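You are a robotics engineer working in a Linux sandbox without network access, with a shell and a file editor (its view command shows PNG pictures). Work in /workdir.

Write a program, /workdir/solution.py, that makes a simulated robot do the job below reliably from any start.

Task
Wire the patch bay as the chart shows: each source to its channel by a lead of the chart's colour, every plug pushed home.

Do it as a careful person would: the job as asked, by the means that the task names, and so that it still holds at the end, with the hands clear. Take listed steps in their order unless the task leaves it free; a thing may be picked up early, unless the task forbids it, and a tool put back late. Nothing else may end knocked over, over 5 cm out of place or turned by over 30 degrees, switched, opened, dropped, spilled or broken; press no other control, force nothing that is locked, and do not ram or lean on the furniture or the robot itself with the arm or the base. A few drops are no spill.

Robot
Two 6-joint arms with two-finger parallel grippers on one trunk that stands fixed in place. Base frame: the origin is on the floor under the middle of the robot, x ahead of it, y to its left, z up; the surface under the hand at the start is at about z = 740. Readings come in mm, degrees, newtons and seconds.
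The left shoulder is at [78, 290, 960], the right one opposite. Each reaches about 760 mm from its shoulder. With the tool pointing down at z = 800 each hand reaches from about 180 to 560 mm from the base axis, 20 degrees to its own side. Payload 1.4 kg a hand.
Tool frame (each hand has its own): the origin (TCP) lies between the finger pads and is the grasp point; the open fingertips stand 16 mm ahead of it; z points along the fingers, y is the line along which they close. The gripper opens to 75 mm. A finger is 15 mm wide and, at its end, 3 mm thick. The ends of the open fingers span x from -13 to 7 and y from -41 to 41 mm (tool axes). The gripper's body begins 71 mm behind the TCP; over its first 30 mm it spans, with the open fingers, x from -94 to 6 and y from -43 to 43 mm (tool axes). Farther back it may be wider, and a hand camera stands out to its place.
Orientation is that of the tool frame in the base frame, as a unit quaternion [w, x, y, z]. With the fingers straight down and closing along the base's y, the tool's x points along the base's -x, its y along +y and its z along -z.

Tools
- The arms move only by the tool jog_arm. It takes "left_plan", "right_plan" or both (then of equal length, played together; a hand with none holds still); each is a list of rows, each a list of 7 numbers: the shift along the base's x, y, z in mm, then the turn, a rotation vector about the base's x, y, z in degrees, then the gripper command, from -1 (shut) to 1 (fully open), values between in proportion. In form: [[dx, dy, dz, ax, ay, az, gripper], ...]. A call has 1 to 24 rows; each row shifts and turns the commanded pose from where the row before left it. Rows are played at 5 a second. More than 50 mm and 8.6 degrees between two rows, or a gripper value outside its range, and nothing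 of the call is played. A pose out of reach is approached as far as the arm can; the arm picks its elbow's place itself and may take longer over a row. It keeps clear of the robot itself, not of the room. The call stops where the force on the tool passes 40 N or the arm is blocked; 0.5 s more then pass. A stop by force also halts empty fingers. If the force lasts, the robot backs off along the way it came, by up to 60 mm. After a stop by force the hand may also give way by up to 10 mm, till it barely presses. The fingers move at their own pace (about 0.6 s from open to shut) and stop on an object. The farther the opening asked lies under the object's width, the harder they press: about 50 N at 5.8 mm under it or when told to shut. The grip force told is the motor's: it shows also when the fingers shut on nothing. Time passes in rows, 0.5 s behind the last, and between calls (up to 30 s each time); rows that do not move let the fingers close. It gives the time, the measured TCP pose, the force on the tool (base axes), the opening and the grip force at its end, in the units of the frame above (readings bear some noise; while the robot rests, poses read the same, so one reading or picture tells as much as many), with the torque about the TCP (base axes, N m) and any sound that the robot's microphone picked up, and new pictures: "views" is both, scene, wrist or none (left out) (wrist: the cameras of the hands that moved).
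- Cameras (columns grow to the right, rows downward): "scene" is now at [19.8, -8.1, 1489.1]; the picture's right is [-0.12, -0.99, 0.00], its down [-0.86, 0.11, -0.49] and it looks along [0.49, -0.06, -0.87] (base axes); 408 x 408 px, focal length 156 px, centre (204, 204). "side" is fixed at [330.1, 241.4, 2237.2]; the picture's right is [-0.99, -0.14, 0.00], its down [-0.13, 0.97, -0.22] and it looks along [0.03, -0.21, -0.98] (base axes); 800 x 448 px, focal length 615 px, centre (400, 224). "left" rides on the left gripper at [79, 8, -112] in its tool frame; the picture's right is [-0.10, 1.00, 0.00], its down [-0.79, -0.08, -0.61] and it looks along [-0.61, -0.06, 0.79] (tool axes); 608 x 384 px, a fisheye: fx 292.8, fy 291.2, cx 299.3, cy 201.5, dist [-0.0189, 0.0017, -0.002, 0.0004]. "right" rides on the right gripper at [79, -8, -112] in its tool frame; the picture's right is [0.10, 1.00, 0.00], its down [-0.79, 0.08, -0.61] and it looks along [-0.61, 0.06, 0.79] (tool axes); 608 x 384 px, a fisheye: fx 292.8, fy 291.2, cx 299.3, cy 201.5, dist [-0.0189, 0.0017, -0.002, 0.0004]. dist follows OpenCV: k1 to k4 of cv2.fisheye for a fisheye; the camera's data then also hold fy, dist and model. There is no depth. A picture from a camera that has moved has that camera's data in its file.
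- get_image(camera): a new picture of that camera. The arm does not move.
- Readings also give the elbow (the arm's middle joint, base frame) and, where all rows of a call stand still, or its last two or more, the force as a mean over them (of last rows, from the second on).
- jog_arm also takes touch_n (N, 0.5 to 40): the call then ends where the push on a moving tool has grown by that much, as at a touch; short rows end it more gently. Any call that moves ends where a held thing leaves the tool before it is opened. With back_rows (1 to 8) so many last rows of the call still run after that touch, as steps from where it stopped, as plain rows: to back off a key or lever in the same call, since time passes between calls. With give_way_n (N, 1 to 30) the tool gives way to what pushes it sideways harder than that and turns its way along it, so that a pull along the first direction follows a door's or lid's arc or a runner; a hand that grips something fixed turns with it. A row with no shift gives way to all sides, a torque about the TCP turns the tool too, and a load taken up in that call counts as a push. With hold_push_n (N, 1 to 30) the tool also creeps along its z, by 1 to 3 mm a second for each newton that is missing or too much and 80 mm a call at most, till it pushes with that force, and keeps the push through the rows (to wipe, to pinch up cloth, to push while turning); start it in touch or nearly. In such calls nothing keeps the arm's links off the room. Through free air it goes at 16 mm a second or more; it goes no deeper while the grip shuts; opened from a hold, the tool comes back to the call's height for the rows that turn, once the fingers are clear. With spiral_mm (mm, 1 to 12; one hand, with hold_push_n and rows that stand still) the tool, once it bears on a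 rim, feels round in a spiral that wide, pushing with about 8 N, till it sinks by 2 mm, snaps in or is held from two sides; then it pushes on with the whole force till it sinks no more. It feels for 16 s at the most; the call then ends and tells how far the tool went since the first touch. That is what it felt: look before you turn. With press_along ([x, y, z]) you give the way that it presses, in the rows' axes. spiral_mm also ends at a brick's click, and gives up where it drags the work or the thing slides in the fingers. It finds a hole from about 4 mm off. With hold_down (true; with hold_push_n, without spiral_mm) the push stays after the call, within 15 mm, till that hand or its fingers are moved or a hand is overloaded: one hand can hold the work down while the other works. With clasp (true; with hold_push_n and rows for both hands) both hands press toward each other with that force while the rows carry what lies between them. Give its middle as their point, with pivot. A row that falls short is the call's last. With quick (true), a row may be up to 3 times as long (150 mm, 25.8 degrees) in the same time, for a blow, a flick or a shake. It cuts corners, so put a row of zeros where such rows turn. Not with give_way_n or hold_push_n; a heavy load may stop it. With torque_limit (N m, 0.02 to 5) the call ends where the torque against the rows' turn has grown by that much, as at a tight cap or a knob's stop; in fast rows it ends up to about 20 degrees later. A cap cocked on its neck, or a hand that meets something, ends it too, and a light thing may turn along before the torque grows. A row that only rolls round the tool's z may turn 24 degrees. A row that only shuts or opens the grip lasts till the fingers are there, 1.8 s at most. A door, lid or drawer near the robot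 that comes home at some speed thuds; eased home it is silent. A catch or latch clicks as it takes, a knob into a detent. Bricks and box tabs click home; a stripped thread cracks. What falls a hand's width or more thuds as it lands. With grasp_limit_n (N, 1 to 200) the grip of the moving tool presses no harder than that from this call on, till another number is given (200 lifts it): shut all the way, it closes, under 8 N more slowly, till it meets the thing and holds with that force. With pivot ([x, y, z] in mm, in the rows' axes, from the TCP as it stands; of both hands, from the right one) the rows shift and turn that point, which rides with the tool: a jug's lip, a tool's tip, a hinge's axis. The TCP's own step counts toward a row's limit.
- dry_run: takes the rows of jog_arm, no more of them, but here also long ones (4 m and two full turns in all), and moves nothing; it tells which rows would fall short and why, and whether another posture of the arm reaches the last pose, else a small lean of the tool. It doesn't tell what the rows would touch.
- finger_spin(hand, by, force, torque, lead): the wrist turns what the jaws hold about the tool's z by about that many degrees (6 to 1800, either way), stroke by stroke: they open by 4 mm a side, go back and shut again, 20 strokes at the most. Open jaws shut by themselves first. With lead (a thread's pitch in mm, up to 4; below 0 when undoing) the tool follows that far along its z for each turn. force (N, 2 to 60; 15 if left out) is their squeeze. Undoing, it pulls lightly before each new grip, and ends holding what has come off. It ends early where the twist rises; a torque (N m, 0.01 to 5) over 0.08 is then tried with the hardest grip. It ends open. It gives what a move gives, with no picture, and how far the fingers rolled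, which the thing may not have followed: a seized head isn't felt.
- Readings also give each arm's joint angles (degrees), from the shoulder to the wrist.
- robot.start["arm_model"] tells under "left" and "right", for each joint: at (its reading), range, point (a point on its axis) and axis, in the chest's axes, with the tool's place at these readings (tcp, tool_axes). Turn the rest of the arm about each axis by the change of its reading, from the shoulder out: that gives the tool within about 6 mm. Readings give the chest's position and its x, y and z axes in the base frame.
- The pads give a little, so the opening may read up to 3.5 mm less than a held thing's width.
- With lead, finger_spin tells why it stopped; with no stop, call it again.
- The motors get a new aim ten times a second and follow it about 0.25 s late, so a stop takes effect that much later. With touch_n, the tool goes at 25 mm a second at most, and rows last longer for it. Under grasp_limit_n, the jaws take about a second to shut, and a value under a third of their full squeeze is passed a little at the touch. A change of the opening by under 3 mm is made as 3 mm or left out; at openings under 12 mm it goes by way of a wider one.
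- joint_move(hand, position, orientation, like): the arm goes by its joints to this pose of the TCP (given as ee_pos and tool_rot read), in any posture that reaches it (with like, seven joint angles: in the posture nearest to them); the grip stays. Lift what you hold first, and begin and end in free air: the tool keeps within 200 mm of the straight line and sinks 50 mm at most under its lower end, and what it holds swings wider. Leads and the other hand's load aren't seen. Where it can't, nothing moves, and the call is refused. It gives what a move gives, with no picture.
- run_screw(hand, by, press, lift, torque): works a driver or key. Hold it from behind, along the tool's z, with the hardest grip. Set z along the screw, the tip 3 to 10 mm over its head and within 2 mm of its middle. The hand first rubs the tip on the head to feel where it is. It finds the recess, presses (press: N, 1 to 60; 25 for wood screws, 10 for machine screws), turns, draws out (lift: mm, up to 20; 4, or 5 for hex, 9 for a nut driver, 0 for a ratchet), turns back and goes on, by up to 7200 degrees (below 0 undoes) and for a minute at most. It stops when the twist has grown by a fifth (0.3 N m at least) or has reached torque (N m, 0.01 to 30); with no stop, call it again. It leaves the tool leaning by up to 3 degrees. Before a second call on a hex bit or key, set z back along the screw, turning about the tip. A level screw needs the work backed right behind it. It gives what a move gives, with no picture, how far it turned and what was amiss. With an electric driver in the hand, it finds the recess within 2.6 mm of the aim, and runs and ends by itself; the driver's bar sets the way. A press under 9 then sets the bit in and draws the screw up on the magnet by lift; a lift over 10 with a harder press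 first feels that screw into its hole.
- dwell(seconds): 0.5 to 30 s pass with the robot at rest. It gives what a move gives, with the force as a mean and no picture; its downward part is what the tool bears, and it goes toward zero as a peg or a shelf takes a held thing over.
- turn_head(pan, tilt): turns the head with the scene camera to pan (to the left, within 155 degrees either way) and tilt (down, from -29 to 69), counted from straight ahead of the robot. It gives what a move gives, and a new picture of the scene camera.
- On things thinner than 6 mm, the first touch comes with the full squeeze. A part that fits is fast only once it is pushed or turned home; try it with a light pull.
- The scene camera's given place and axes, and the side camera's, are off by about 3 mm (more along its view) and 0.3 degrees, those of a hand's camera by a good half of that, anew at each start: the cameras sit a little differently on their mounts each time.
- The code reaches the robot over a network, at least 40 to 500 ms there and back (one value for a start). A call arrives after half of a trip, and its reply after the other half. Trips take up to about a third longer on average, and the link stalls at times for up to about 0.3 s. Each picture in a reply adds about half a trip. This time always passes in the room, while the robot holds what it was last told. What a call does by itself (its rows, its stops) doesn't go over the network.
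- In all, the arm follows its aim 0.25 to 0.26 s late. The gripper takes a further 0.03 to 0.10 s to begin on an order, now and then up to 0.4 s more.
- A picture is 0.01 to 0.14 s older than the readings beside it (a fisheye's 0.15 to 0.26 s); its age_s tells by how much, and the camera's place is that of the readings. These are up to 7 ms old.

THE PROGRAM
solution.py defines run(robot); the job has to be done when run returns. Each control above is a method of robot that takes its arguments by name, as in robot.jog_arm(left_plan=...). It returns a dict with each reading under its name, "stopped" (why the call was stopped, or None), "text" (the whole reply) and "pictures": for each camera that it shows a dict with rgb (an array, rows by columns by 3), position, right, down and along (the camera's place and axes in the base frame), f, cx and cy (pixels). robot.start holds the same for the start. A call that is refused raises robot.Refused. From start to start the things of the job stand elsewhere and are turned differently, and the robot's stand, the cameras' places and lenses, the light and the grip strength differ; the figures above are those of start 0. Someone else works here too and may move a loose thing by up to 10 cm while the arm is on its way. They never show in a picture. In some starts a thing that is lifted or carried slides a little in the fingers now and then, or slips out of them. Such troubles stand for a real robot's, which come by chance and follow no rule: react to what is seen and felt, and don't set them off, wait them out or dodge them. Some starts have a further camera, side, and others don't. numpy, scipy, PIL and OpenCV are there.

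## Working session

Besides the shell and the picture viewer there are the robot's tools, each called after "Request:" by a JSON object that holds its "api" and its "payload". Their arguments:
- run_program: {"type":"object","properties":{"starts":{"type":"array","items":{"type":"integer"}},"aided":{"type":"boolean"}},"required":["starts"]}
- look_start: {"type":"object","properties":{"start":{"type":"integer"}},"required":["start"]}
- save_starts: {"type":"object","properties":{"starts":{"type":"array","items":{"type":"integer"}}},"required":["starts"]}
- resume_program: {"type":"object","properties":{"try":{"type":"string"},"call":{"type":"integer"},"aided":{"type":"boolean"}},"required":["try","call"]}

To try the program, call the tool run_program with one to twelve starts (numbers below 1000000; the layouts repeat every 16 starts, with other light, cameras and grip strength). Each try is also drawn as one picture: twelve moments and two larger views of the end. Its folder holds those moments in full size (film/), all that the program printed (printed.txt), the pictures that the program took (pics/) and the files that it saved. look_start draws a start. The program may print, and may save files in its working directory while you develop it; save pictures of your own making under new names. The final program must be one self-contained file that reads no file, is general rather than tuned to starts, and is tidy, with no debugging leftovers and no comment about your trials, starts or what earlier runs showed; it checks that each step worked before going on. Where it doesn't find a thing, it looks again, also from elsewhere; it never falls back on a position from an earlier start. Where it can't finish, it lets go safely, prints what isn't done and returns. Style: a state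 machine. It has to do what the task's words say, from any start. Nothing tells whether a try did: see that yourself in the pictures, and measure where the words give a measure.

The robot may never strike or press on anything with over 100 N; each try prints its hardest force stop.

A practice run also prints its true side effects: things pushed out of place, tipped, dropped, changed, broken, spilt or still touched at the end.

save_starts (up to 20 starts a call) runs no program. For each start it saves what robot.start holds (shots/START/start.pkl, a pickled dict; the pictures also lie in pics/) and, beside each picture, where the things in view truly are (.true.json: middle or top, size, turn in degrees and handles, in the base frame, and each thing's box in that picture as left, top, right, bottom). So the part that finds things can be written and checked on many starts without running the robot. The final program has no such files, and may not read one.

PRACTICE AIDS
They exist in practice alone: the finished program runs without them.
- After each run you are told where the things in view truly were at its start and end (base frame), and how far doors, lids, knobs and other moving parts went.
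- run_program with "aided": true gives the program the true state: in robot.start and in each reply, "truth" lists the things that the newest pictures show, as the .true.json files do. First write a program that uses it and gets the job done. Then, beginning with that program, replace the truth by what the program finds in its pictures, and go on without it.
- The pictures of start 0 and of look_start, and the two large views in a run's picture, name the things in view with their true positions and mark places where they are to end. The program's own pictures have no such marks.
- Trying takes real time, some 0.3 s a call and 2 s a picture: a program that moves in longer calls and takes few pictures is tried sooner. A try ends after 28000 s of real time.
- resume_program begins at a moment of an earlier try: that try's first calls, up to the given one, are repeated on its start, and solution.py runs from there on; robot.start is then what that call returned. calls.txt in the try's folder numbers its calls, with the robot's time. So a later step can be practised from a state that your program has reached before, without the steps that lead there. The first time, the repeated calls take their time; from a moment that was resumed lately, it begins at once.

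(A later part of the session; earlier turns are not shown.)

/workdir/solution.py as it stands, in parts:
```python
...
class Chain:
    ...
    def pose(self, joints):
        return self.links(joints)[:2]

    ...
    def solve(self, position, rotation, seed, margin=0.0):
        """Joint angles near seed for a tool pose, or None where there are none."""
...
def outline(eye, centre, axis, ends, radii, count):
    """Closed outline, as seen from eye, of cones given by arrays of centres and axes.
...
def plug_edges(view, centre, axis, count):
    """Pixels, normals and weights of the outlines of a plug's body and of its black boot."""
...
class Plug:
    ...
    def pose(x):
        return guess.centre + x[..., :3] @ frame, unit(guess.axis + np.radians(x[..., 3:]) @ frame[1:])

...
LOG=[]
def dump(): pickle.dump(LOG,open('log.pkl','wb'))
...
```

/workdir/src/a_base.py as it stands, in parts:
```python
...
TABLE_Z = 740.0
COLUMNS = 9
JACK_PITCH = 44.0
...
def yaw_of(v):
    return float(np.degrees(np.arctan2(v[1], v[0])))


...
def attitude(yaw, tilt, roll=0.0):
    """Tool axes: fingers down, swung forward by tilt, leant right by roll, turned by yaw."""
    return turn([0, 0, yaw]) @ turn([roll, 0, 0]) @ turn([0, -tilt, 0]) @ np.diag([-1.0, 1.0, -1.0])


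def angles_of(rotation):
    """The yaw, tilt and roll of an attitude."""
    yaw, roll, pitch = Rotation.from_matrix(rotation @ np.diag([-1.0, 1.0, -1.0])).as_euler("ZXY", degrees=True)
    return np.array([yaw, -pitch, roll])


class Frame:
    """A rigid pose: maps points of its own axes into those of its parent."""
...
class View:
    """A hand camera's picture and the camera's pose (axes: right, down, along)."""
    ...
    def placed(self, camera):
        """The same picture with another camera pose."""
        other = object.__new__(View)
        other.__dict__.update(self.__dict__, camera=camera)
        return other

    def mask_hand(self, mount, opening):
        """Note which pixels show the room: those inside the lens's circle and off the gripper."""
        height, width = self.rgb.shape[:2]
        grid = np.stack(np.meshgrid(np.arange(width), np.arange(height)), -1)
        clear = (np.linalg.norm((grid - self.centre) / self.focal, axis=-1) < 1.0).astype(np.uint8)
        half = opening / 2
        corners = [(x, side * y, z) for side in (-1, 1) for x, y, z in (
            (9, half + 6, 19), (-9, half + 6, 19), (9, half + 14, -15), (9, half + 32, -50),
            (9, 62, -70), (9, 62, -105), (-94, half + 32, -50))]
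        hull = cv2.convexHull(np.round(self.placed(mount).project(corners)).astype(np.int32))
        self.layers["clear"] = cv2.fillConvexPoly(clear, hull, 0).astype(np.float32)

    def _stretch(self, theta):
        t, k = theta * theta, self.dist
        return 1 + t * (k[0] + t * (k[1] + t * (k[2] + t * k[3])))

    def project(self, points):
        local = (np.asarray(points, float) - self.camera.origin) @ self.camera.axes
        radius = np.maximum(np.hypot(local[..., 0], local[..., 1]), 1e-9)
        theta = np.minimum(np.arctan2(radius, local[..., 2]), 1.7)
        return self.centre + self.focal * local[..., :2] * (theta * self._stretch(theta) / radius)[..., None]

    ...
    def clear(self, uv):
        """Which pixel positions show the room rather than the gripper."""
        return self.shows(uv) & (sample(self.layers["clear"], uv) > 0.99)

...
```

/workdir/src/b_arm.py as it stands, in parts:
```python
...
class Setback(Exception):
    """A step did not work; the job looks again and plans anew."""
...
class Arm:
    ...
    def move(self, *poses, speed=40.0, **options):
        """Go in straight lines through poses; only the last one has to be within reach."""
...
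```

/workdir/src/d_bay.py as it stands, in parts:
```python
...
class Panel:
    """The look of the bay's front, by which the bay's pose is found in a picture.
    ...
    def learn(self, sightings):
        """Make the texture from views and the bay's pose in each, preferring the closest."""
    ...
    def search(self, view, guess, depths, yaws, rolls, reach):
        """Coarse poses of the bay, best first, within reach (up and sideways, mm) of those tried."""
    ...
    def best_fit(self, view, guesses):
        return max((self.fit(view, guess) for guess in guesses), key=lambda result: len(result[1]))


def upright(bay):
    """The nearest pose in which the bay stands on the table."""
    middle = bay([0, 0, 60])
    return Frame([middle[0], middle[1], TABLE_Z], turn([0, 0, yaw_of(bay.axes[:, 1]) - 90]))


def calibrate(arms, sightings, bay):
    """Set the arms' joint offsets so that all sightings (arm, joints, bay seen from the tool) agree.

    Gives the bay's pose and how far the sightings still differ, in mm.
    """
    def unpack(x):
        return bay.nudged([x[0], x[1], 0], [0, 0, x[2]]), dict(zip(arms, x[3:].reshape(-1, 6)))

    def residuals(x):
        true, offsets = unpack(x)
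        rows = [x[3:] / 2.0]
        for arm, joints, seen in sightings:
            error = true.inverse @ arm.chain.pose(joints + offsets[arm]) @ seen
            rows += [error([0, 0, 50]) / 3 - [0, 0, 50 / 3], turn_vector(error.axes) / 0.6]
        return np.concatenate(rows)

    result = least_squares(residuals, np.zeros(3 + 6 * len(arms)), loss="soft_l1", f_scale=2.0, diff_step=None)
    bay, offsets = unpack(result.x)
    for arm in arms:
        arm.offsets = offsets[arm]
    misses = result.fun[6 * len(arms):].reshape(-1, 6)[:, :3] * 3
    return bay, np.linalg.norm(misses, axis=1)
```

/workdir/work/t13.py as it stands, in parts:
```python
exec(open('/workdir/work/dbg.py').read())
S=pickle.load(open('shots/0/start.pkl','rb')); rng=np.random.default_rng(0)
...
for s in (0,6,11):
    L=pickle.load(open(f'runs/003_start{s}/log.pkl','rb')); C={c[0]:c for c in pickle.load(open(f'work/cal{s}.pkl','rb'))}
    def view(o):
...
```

View /workdir/work/m.png

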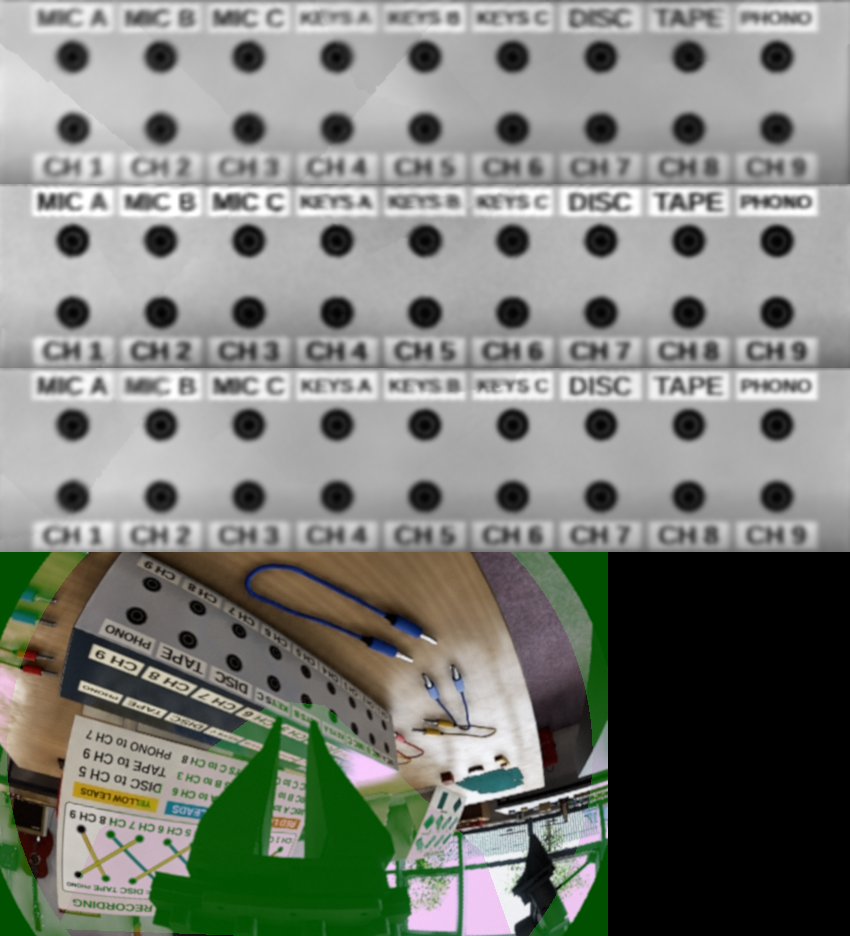

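```bash
cd /workdir; df -h . | tail -1; python - <<'E'
s=open('src/a_base.py').read()
a=s.index("        corners = [(x, side * y, z)"); b=s.index("    def _stretch")
s=s[:a]+'''        fingers = ((9, half + 5, 19), (-9, half + 5, 19), (9, half + 12, -15), (9, half + 25, -48), (-94, half + 25, -50))
        for part in (fingers, ((9, 46, -56), (9, 52, -110), (-94, 46, -56))):
            corners = self.placed(mount).project([(x, side * y, z) for side in (-1, 1) for x, y, z in part])
            cv2.fillConvexPoly(clear, cv2.convexHull(np.round(corners).astype(np.int32)), 0)
        self.layers["clear"] = clear.astype(np.float32)

'''+s[b:]
s=s.replace("/ self.focal, axis=-1) < 1.0).astype","/ self.focal, axis=-1) < 1.02).astype")
open('src/a_base.py','w').write(s)
s=open('src/d_bay.py').read().replace(', diff_step=None','')
open('src/d_bay.py','w').write(s)
E
cat > src/h_cell.py <<'E'


# ---------------------------------------------------------------------------
# The work place: both arms, and what they have seen of it
# ---------------------------------------------------------------------------

class Cell:
    """Moves the arms about without hitting anything and keeps track of the bay."""

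    SAFE_Z = TABLE_Z + 165.0
    # Camera places in the bay's frame, where along the front each looks, and the hand's roll.
    BAY_VIEWS = {
        "right": (((-200, -130, 165), -110, 0), ((-230, -270, 220), -40, 12), ((-250, 40, 300), -70, -12),
                  ((-200, 90, 165), 100, 0)),
        "left": (((-230, 320, 220), 80, -12), ((-260, 390, 180), 60, 8), ((-250, 210, 300), 130, 12),
                 ((-200, 150, 165), 110, 0))}

    def __init__(self, robot):
        self.left, self.right = Arm(robot, "left"), Arm(robot, "right")
        self.arms = (self.right, self.left)
        self.panel = Panel()
        self.bay = Frame([480.0, -100.0, TABLE_Z], np.eye(3))
        self.aside = set()

    def other(self, arm):
        return self.left if arm is self.right else self.right

    def travel(self, arm, pose, height=SAFE_Z, alone=True, **options):
        """Go to a pose over the top of things, and round the front of the chart."""
        if alone:
            self.step_aside(self.other(arm))
        self.aside.discard(arm.hand)

        def exit_from(end):
            x, y, z = end.origin
            limit = self.bay([-40, 0, 0])[0]
            return [Frame([stop, y, max(z, height)], end.axes) for stop in ([x, limit] if x > limit else [x])]

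        near = np.linalg.norm((pose.origin - arm.pose.origin)[:2]) < 60
        stops = exit_from(arm.pose)[:1] + exit_from(pose)[:1] if near else exit_from(arm.pose) + exit_from(pose)[::-1]
        arm.move(*stops, pose, **options)

    def step_aside(self, arm):
        if arm.hand not in self.aside:
            self.travel(arm, Frame([290, arm.side * 500, 1020], attitude(arm.side * 20, 0)), alone=False, rest=0)
            self.aside.add(arm.hand)

    @staticmethod
    def gaze(camera, target, roll=0.0):
        """A tool pose that puts the camera at a place and shows the target just clear of the fingertips."""
        ray = np.asarray(target, float) - camera
        axes = attitude(yaw_of(ray), np.degrees(np.arctan2(np.hypot(*ray[:2]), -ray[2])) - 17.0, roll)
        return Frame(camera - axes @ [79.0, 0.0, -112.0], axes)

    def look_from(self, arm, pose):
        """A picture from a pose, with the fingers shut; None if the pose is out of reach."""
        if arm.solve(pose) is None:
            return None
        self.travel(arm, pose, look=True, opening=1.0)
        return arm.view

    def find_bay(self):
        """Look for the bay's front from several places until both its ends show."""
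        for arm, y, z in ((self.right, -130, 980), (self.right, -250, 1020), (self.left, 60, 1000), (self.right, -60, 900)):
            view = self.look_from(arm, self.gaze(np.array([215.0, y, z]), [480, y, TABLE_Z + 40]))
            if view is None:
                continue
            guesses = self.panel.search(view, Frame([480, y, TABLE_Z], np.eye(3)), range(-120, 121, 15),
                                        range(-20, 21, 5), (-5, -2.5, 0, 2.5, 5), (42, 240))
            bay, agreeing = self.panel.best_fit(view, guesses[:6])
            columns = np.round([patch[1] / JACK_PITCH - 0.5 for patch in self.panel.patches])[agreeing]
            if len(agreeing) >= 12 and columns.min() <= 0 and columns.max() >= COLUMNS - 1:
                self.bay = upright(bay)
                return
        raise Setback("the patch bay wasn't found")

    def calibrate(self):
        """Look at the bay from many poses, to learn its front and the arms' true joint angles."""
        sightings, views = [], []
        for arm in self.arms:
            for camera, along, roll in self.BAY_VIEWS[arm.hand]:
                view = self.look_from(arm, self.gaze(self.bay(camera), self.bay([0, along, 50]), roll))
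                if view is None:
                    continue
                guesses = self.panel.search(view, self.bay, range(-30, 31, 15), (-6, -3, 0, 3, 6), (-4, -2, 0, 2, 4), (42, 60))
                bay, agreeing = self.panel.best_fit(view, guesses[:4])
                if len(agreeing) >= 8:
                    sightings.append((arm, arm.joints - arm.offsets, arm.pose.inverse @ bay))
                    views.append((view, bay))
        if min(sum(sighting[0] is arm for sighting in sightings) for arm in self.arms) < 2:
            raise Setback("the bay's front showed in too few pictures")
        self.bay, misses = calibrate(self.arms, sightings, self.bay)
        if np.median(misses) > 8 or np.sum(misses > 20) > 1:
            raise Setback("the pictures of the bay disagree")
        self.panel.learn([pair for pair, miss in zip(views, misses) if miss < 20])
        return misses

    def chart_views(self):
        for arm, camera in ((self.right, (-170, -20, 400)), (self.right, (-130, -110, 370)), (self.left, (-150, 190, 400))):
            view = self.look_from(arm, self.gaze(self.bay(camera), self.bay([200, 0, 260])))
            if view is not None:
                yield view

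    def overhead(self, arm, x, y, tilt):
        """A picture of the table from high above a point."""
        for height in (350, 310, 270):
            axes = attitude(0, tilt)
            view = self.look_from(arm, Frame([x, y, TABLE_Z + height] - axes @ [79.0, 0.0, -112.0], axes))
            if view is not None:
                return view
        return None
E
cat > work/dev.py <<'E'

# ===== development harness =====
import pickle,time,sys,types,base64,zlib,traceback,builtins
np.set_printoptions(precision=1,suppress=True,linewidth=220)
_F=open('out.txt','w'); LOG=[]; CALL=[0]; NOW=[0.0]; _LF=open('log.pkl','wb')
def say(*a): _F.write('[%d %.0fs] '%(CALL[0],NOW[0])+' '.join(map(str,a))+'\n'); _F.flush()
def print(*a): say('PRINT',*a); builtins.print(*a)
_m=types.ModuleType('sol'); sys.modules['sol']=_m
def _pack(v):
    d=dict(v.__dict__); d['rgb']=cv2.imencode('.jpg',v.rgb,[cv2.IMWRITE_JPEG_QUALITY,97,cv2.IMWRITE_JPEG_SAMPLING_FACTOR,cv2.IMWRITE_JPEG_SAMPLING_FACTOR_444])[1].tobytes()
    d['layers']={'clear':cv2.imencode('.png',v.layers['clear'].astype(np.uint8))[1].tobytes()}; return d
def _unpack(v,d):
    v.__dict__.update(d); v.rgb=cv2.imdecode(np.frombuffer(d['rgb'],np.uint8),1); v.layers={'clear':cv2.imdecode(np.frombuffer(d['layers']['clear'],np.uint8),0).astype(np.float32)}
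View.__getstate__=_pack; View.__setstate__=_unpack
Arm.__getstate__=lambda s:{k:v for k,v in s.__dict__.items() if k!='robot'}
for _k,_v in list(globals().items()):
    if isinstance(_v,type) and _v.__module__==__name__: _v.__module__='sol'; setattr(_m,_k,_v)
def record(kind,**k): pickle.dump(dict(k,kind=kind,call=CALL[0],t=NOW[0]),_LF); _LF.flush()
_take=Arm.take
def take(s,reply):
    aim=s.aim; _take(s,reply); CALL[0]+=1; NOW[0]=reply['t']
    who=[f.name for f in traceback.extract_stack()[:-1] if f.name not in ('play','run','<module>','take','wrapped')][-4:]
    F=reply.get(s.hand+'_mean force',reply[s.hand+'_wrist_force'])
    extra=[l for l in reply['text'].split('\n') if l.split(':')[0] not in reply or 'sound' in l]
    pic=s.hand in reply['pictures']
    say(' ',s.hand[0],'/'.join(who),s.pose.origin,angles_of(s.pose.axes),'lag',aim-s.reading,'F',F,'w',s.width,'PIC'*pic,reply['stopped'] or '',extra or '')
    record('call',hand=s.hand,who=who,aim=aim,reading=s.reading,pose=s.pose,F=F,width=s.width,view=s.view if pic else None,mount=s.mount)
Arm.take=take
def snapshot(obj): record('state',blob=zlib.compress(pickle.dumps(obj)))
E
cat > work/mk.py <<'E'
import sys,pickle,glob,base64
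s=''.join(open(f).read() for f in sorted(glob.glob('/workdir/src/[a-y]_*.py')))
s+=open('/workdir/work/dev.py').read()
for f in sys.argv[1:]:
    if ':' in f:
        run,call=f.split(':'); exec(open('/workdir/work/dbg.py').read().replace('src=','_src=').replace('compile(src','compile(_src'))
        r=[r for r in load(run) if r['kind']=='state' and r['call']<=int(call)][-1]; print('resume at call',r['call'])
        s+='\nRESUME=%r\nCALL[0]=%d\n'%(base64.b64encode(r['blob']),r['call'])
    else: s+=open(f).read()
open('/workdir/solution.py','w').write(s)
E
cat > work/dbg.py <<'E'
import sys,pickle,glob,time,types,zlib,os
src=''.join(open(f).read() for f in sorted(glob.glob('/workdir/src/[a-y]_*.py')))
exec(compile(src,'sol','exec'))
np.set_printoptions(precision=2,suppress=True,linewidth=200)
_m=types.ModuleType('sol'); sys.modules['sol']=_m; _m.__dict__.update(globals())
def _unpack(v,d):
    v.__dict__.update(d); v.rgb=cv2.imdecode(np.frombuffer(d['rgb'],np.uint8),1); v.layers={'clear':cv2.imdecode(np.frombuffer(d['layers']['clear'],np.uint8),0).astype(np.float32)}
View.__setstate__=_unpack
def load(run,calls=None):
    d=run if '/' in run else glob.glob(f'/workdir/runs/{run}*')[0]; f=open(d+'/log.pkl','rb')
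    while True:
        try: r=pickle.load(f)
        except Exception: return
        if calls is None or r['call'] in calls: yield r
def state(run,call=10**9): return pickle.loads(zlib.decompress([r['blob'] for r in load(run) if r['kind']=='state' and r['call']<=call][-1]))
def qmat(q): return Rotation.from_quat([q[1],q[2],q[3],q[0]]).as_matrix()
def draw(view,plug,size=50,k=5,label=None):
    uv,n,w=plug_edges(view,plug.centre,plug.axis,14); c=np.round(view.project(plug.centre)).astype(int)
    big=cv2.copyMakeBorder(view.rgb,200,200,200,200,0); c=np.clip(c,-100,[700,480])
    im=cv2.resize(big[200+c[1]-size:200+c[1]+size,200+c[0]-size:200+c[0]+size],None,fx=k,fy=k,interpolation=cv2.INTER_CUBIC)
    im=(255*(im/255.)**0.7).astype(np.uint8)
    pin,_=outline(view.camera.origin,plug.centre,plug.axis,(17,47),(3.2,3.2),6)
    for p,ww in list(zip(uv,w))+[(p,-1) for p in view.project(pin)]:
        if ww: cv2.circle(im,tuple(np.round((p-c+size+0.5)*k-0.5).astype(int).tolist()),1,(0,255,0) if ww>0 else (255,0,255),-1)
    im=im[::-1,::-1].copy()
    if label: cv2.putText(im,label,(3,14),0,0.5,(0,255,255),1)
    return im
def upright_pic(view,label='',k=1.0):
    im=cv2.resize(view.rgb[::-1,::-1],None,fx=k,fy=k,interpolation=cv2.INTER_AREA if k<1 else cv2.INTER_CUBIC); cv2.putText(im,str(label),(3,16),0,0.55,(0,255,255),2); return im
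def sheet(ims,cols,name='/workdir/work/m.png'):
    ims=list(ims)
    while len(ims)%cols: ims.append(np.zeros_like(ims[0]))
    cv2.imwrite(name,np.vstack([np.hstack(ims[i:i+cols]) for i in range(0,len(ims),cols)])[...,::-1])
E
cat > work/pics.py <<'E'
exec(open('/workdir/work/dbg.py').read())
# run cols scale calls...
C=set()
for a in sys.argv[4:]: C|=set(range(int(a.split('-')[0]),int(a.split('-')[-1])+1))
sheet([upright_pic(r['view'],'%d %s %s'%(r['call'],r['hand'][0],r['who'][-2:][0]),float(sys.argv[3])) for r in load(sys.argv[1],C) if r['kind']=='call' and r['view'] is not None],int(sys.argv[2]))
E
cat > work/e8.py <<'E'
def run(robot):
    c=Cell(robot); c.find_bay(); say('bay',c.bay.origin,yaw_of(c.bay.axes[:,0]))
    m=c.calibrate(); say('cal',c.bay.origin,yaw_of(c.bay.axes[:,0]),m,c.right.offsets,c.left.offsets)
    fx,cy=c.bay.origin[:2]; V=[]
    for x,y,t in ((350,max(cy+100,0),-15),(350,cy+340,-15),(430,cy+390,12)): V.append(c.overhead(c.left,x,y,t))
    C=[v for v,_ in zip(c.chart_views(),range(2))]
    for x,y,t in ((350,cy-60,-15),(350,cy-300,-15),(430,cy-360,12)): V.append(c.overhead(c.right,x,y,t))
    record('survey',views=V,chart=C); snapshot(c)
E
python work/mk.py work/e8.py
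```

```text
/dev/vda        252G  1.8G   80G   3% /
```

Request:
{"api": "run_program", "payload": {"starts": [0,6]}}

```text
start 0: the program crashed; ended at 0 s after 0 calls; force stops 0; side effects: none; picture: runs/009_start0/film.png
truly, at the start (base frame, mm): red patch lead middle [504.0, 341.0, 743.0]; red patch plug middle [540.0, 241.0, 747.0], turned 129.0 degrees; red patch plug middle [501.0, 234.0, 747.0], turned 145.0 degrees; red patch lead middle [337.0, -376.0, 743.0]; red patch plug middle [333.0, -269.0, 747.0], turned 132.0 degrees; red patch plug middle [294.0, -278.0, 747.0], turned 159.0 degrees; red patch lead middle [636.0, -510.0, 743.0]; red patch plug middle [659.0, -406.0, 747.0], turned 117.0 degrees; red patch plug middle [620.0, -404.0, 747.0], turned 144.0 degrees; blue patch lead middle [337.0, 304.0, 743.0]; blue patch plug middle [335.0, 197.0, 747.0], turned 0.0 degrees; blue patch plug middle [296.0, 205.0, 747.0], turned 110.0 degrees; blue patch lead middle [541.0, -471.0, 743.0]; blue patch plug middle [562.0, -367.0, 747.0], turned 15.0 degrees; blue patch plug middle [522.0, -366.0, 747.0], turned 108.0 degrees; blue patch lead middle [392.0, -82.0, 743.0]
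truly, at the end (base frame, mm): red patch lead middle [504.0, 341.0, 743.0]; red patch plug middle [540.0, 241.0, 747.0], turned 129.0 degrees; red patch plug middle [501.0, 234.0, 747.0], turned 145.0 degrees; red patch lead middle [337.0, -376.0, 743.0]; red patch plug middle [333.0, -269.0, 747.0], turned 132.0 degrees; red patch plug middle [294.0, -278.0, 747.0], turned 159.0 degrees; red patch lead middle [636.0, -510.0, 743.0]; red patch plug middle [659.0, -406.0, 747.0], turned 117.0 degrees; red patch plug middle [620.0, -404.0, 747.0], turned 144.0 degrees; blue patch lead middle [337.0, 304.0, 743.0]; blue patch plug middle [335.0, 197.0, 747.0], turned 0.0 degrees; blue patch plug middle [296.0, 205.0, 747.0], turned 110.0 degrees; blue patch lead middle [541.0, -471.0, 743.0]; blue patch plug middle [562.0, -367.0, 747.0], turned 15.0 degrees; blue patch plug middle [522.0, -366.0, 747.0], turned 108.0 degrees; blue patch lead middle [392.0, -82.0, 743.0]
Traceback (most recent call last):
  File "solution.py", line 825, in run
    c=Cell(robot); c.find_bay(); say('bay',c.bay.origin,yaw_of(c.bay.axes[:,0]))
                   ~~~~~~~~~~^^
  File "solution.py", line 748, in find_bay
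    view = self.look_from(arm, self.gaze(np.array([215.0, y, z]), [480, y, TABLE_Z + 40]))
  File "solution.py", line 742, in look_from
    self.travel(arm, pose, look=True, opening=1.0)
    ~~~~~~~~~~~^^^^^^^^^^^^^^^^^^^^^^^^^^^^^^^^^^^
  File "solution.py", line 714, in travel
    self.step_aside(self.other(arm))
    ~~~~~~~~~~~~~~~^^^^^^^^^^^^^^^^^
  File "solution.py", line 728, in step_aside
    self.travel(arm, Frame([290, arm.side * 500, 1020], attitude(arm.side * 20, 0)), alone=False, rest=0)
    ~~~~~~~~~~~^^^^^^^^^^^^^^^^^^^^^^^^^^^^^^^^^^^^^^^^^^^^^^^^^^^^^^^^^^^^^^^^^^^^^^^^^^^^^^^^^^^^^^^^^^
  File "solution.py", line 724, in travel
    arm.move(*stops, pose, **options)
    ~~~~~~~~^^^^^^^^^^^^^^^^^^^^^^^^^
  File "solution.py", line 395, in move
    raise Setback(f"the {self.hand} arm can't reach {np.round(poses[-1].origin)}")
sol.Setback: the left arm can't reach [ 290.  500. 1020.]

start 6: the program crashed; ended at 0 s after 0 calls; force stops 0; side effects: none; picture: runs/009_start6/film.png
truly, at the start (base frame, mm): red patch lead middle [575.0, 193.0, 743.0]; red patch plug middle [595.0, 88.0, 747.0], turned 130.0 degrees; red patch plug middle [555.0, 88.0, 747.0], turned 128.0 degrees; red patch lead middle [440.0, -463.0, 743.0]; red patch plug middle [433.0, -354.0, 747.0], turned 34.0 degrees; red patch plug middle [395.0, -368.0, 747.0], turned -175.0 degrees; red patch lead middle [634.0, -577.0, 745.0]; red patch plug middle [704.0, -496.0, 747.0], turned 148.0 degrees; red patch plug middle [684.0, -486.0, 747.0], turned 142.0 degrees; blue patch lead middle [380.0, 142.0, 743.0]; blue patch plug middle [412.0, 40.0, 747.0], turned 18.0 degrees; blue patch plug middle [372.0, 35.0, 747.0], turned 128.0 degrees; blue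 patch lead middle [579.0, -607.0, 745.0]; blue patch plug middle [593.0, -505.0, 747.0], turned 5.0 degrees; blue patch plug middle [559.0, -499.0, 747.0], turned 1.0 degrees; blue patch lead middle [457.0, -175.0, 743.0]
truly, at the end (base frame, mm): red patch lead middle [575.0, 193.0, 743.0]; red patch plug middle [595.0, 88.0, 747.0], turned 130.0 degrees; red patch plug middle [555.0, 88.0, 747.0], turned 128.0 degrees; red patch lead middle [440.0, -463.0, 743.0]; red patch plug middle [433.0, -354.0, 747.0], turned 34.0 degrees; red patch plug middle [395.0, -368.0, 747.0], turned -175.0 degrees; red patch lead middle [634.0, -577.0, 745.0]; red patch plug middle [704.0, -496.0, 747.0], turned 148.0 degrees; red patch plug middle [684.0, -486.0, 747.0], turned 142.0 degrees; blue patch lead middle [380.0, 142.0, 743.0]; blue patch plug middle [412.0, 40.0, 747.0], turned 18.0 degrees; blue patch plug middle [372.0, 35.0, 747.0], turned 128.0 degrees; blue patch lead middle [579.0, -607.0, 745.0]; blue patch plug middle [593.0, -505.0, 747.0], turned 5.0 degrees; blue patch plug middle [559.0, -499.0, 747.0], turned 1.0 degrees; blue patch lead middle [457.0, -175.0, 743.0]
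Traceback (most recent call last):
  File "solution.py", line 825, in run
    c=Cell(robot); c.find_bay(); say('bay',c.bay.origin,yaw_of(c.bay.axes[:,0]))
                   ~~~~~~~~~~^^
  File "solution.py", line 748, in find_bay
    view = self.look_from(arm, self.gaze(np.array([215.0, y, z]), [480, y, TABLE_Z + 40]))
  File "solution.py", line 742, in look_from
    self.travel(arm, pose, look=True, opening=1.0)
    ~~~~~~~~~~~^^^^^^^^^^^^^^^^^^^^^^^^^^^^^^^^^^^
  File "solution.py", line 714, in travel
    self.step_aside(self.other(arm))
    ~~~~~~~~~~~~~~~^^^^^^^^^^^^^^^^^
  File "solution.py", line 728, in step_aside
    self.travel(arm, Frame([290, arm.side * 500, 1020], attitude(arm.side * 20, 0)), alone=False, rest=0)
    ~~~~~~~~~~~^^^^^^^^^^^^^^^^^^^^^^^^^^^^^^^^^^^^^^^^^^^^^^^^^^^^^^^^^^^^^^^^^^^^^^^^^^^^^^^^^^^^^^^^^^
  File "solution.py", line 724, in travel
    arm.move(*stops, pose, **options)
    ~~~~~~~~^^^^^^^^^^^^^^^^^^^^^^^^^
  File "solution.py", line 395, in move
    raise Setback(f"the {self.hand} arm can't reach {np.round(poses[-1].origin)}")
sol.Setback: the left arm can't reach [ 290.  500. 1020.]
```

```bash
cd /workdir && ls && ls src work && wc -l src/* && cat src/a_base.py
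```

```text
pics
runs
shots
solution.py
src
start0
work
src:
a_base.py
b_arm.py
c_plug.py
d_bay.py
h_cell.py

work:
a.png
b.png
c.png
cal0.pkl
cal11.pkl
cal6.pkl
dbg.py
dev.py
e1.py
e2.py
e3.py
e4.py
e4b.py
e5.py
e6.py
e7.py
e8.py
explib.py
geo.py
kin.py
m.png
mk.py
mont.py
o0.png
o1.png
o2.png
o3.png
pics.py
t1.py
t10.py
t11.py
t12.py
t13.py
t2.py
t3.py
t4.py
t5.py
t6.py
t7.py
t8.py
t9.py
xlib.py
  173 src/a_base.py
  260 src/b_arm.py
  122 src/c_plug.py
  128 src/d_bay.py
  111 src/h_cell.py
  794 total
import itertools

import cv2
import numpy as np
from scipy.optimize import least_squares, linear_sum_assignment
from scipy.spatial.transform import Rotation

# ---------------------------------------------------------------------------
# Sizes of the things, in mm
# ---------------------------------------------------------------------------

TABLE_Z = 740.0
COLUMNS = 9
JACK_PITCH = 44.0
JACK_RING_RADIUS = 8.0
ROW_HEIGHTS = (70.0, 34.0)          # sources above, channels below
BAY_DEPTH, BAY_LENGTH, BAY_HEIGHT = 110.0, 428.0, 99.0
# Bay frame: origin at the foot of the front's middle, x into the bay, z up.
JACKS = np.array([[0.0, (COLUMNS // 2 - column) * JACK_PITCH, height]
                  for height in ROW_HEIGHTS for column in range(COLUMNS)])

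PLUG_RADIUS = 7.0
PLUG_HALF = 17.0                    # half the length of the coloured body
PIN_LENGTH = 30.0
BOOT_LENGTH = 12.0
BOOT_RADII = (4.6, 2.8)
COLOURS = ("red", "blue", "yellow")

UP = np.array([0.0, 0.0, 1.0])


# ---------------------------------------------------------------------------
# Geometry
# ---------------------------------------------------------------------------

def unit(v):
    v = np.asarray(v, float)
    return v / np.maximum(np.linalg.norm(v, axis=-1, keepdims=True), 1e-9)


def turn(vector):
    """Rotation matrix of a rotation vector in degrees."""
    return cv2.Rodrigues(np.radians(np.asarray(vector, float)))[0]


def turn_vector(matrix):
    return np.degrees(Rotation.from_matrix(matrix).as_rotvec())


def heading(yaw):
    return np.array([np.cos(np.radians(yaw)), np.sin(np.radians(yaw)), 0.0])


def yaw_of(v):
    return float(np.degrees(np.arctan2(v[1], v[0])))


def wrap(angle):
    return (angle + 180.0) % 360.0 - 180.0


def attitude(yaw, tilt, roll=0.0):
    """Tool axes: fingers down, swung forward by tilt, leant right by roll, turned by yaw."""
    return turn([0, 0, yaw]) @ turn([roll, 0, 0]) @ turn([0, -tilt, 0]) @ np.diag([-1.0, 1.0, -1.0])


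def angles_of(rotation):
    """The yaw, tilt and roll of an attitude."""
    yaw, roll, pitch = Rotation.from_matrix(rotation @ np.diag([-1.0, 1.0, -1.0])).as_euler("ZXY", degrees=True)
    return np.array([yaw, -pitch, roll])


class Frame:
    """A rigid pose: maps points of its own axes into those of its parent."""

    def __init__(self, origin, axes):
        self.origin, self.axes = np.array(origin, float), np.array(axes, float)

    def __call__(self, points):
        return np.asarray(points, float) @ self.axes.T + self.origin

    def __matmul__(self, other):
        return Frame(self(other.origin), self.axes @ other.axes)

    @property
    def inverse(self):
        return Frame(-self.axes.T @ self.origin, self.axes.T)

    def nudged(self, shift, rotation=(0, 0, 0), about=None):
        """Turned about a point (the origin unless given) and shifted, both in the parent's axes."""
        about, step = self.origin if about is None else about, turn(rotation)
        return Frame(about + step @ (self.origin - about) + shift, step @ self.axes)


def sample(image, uv):
    """Bilinear samples of an image at any array of pixel positions."""
    flat = np.nan_to_num(uv.reshape(-1, 2), nan=-9.0).astype(np.float32)
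    count = len(flat)
    flat = np.pad(flat, ((0, -count % 512), (0, 0))).reshape(-1, 512, 2)
    out = cv2.remap(image, flat, None, cv2.INTER_LINEAR, borderMode=cv2.BORDER_REPLICATE)
    return out.reshape((-1,) + image.shape[2:])[:count].reshape(uv.shape[:-1] + image.shape[2:])


class View:
    """A hand camera's picture and the camera's pose (axes: right, down, along)."""

    def __init__(self, picture, camera):
        self.rgb = np.asarray(picture["rgb"])
        self.focal = np.array([picture["f"], picture.get("fy", picture["f"])], float)
        self.centre = np.array([picture["cx"], picture["cy"]], float)
        self.dist = np.array(picture["dist"], float)
        self.camera = camera
        self.layers = {}

    def placed(self, camera):
        """The same picture with another camera pose."""
        other = object.__new__(View)
        other.__dict__.update(self.__dict__, camera=camera)
        return other

    def mask_hand(self, mount, opening):
        """Note which pixels show the room: those inside the lens's circle and off the gripper."""
        height, width = self.rgb.shape[:2]
        grid = np.stack(np.meshgrid(np.arange(width), np.arange(height)), -1)
        clear = (np.linalg.norm((grid - self.centre) / self.focal, axis=-1) < 1.02).astype(np.uint8)
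        half = opening / 2
        fingers = ((9, half + 5, 19), (-9, half + 5, 19), (9, half + 12, -15), (9, half + 25, -48), (-94, half + 25, -50))
        for part in (fingers, ((9, 46, -56), (9, 52, -110), (-94, 46, -56))):
            corners = self.placed(mount).project([(x, side * y, z) for side in (-1, 1) for x, y, z in part])
            cv2.fillConvexPoly(clear, cv2.convexHull(np.round(corners).astype(np.int32)), 0)
        self.layers["clear"] = clear.astype(np.float32)

    def _stretch(self, theta):
        t, k = theta * theta, self.dist
        return 1 + t * (k[0] + t * (k[1] + t * (k[2] + t * k[3])))

    def project(self, points):
        local = (np.asarray(points, float) - self.camera.origin) @ self.camera.axes
        radius = np.maximum(np.hypot(local[..., 0], local[..., 1]), 1e-9)
        theta = np.minimum(np.arctan2(radius, local[..., 2]), 1.7)
        return self.centre + self.focal * local[..., :2] * (theta * self._stretch(theta) / radius)[..., None]

    def rays(self, uv):
        xy = (np.asarray(uv, float) - self.centre) / self.focal
        bent = np.maximum(np.linalg.norm(xy, axis=-1), 1e-9)
        theta = bent
        for _ in range(5):
            theta = bent / self._stretch(theta)
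        local = np.concatenate([xy * (np.sin(theta) / bent)[..., None], np.cos(theta)[..., None]], -1)
        return local @ self.camera.axes.T

    def shows(self, uv, margin=3):
        """Which pixel positions lie in the picture and inside the lens's circle."""
        height, width = self.rgb.shape[:2]
        return ((uv[..., 0] > margin) & (uv[..., 0] < width - 1 - margin)
                & (uv[..., 1] > margin) & (uv[..., 1] < height - 1 - margin)
                & (np.linalg.norm((uv - self.centre) / self.focal, axis=-1) < 1.02))

    def clear(self, uv):
        """Which pixel positions show the room rather than the gripper."""
        return self.shows(uv) & (sample(self.layers["clear"], uv) > 0.99)

    def layer(self, name):
        """Brightness, or how strongly each pixel has one of the leads' colours."""
        if name not in self.layers:
            smooth = cv2.GaussianBlur(self.rgb.astype(np.float32), (0, 0), 0.6)
            r, g, b = cv2.split(smooth)
            self.layers.update(
                grey=(r + g + b) / 3,
                red=(r - np.maximum(g, b)) / (r + g + 24),
                blue=(b - r) / (b + r + 24),
                yellow=(g - b) / (g + b + 24) - 1.5 * np.maximum((r - g) / (r + g + 24) - 0.2, 0))
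        return self.layers[name]
```

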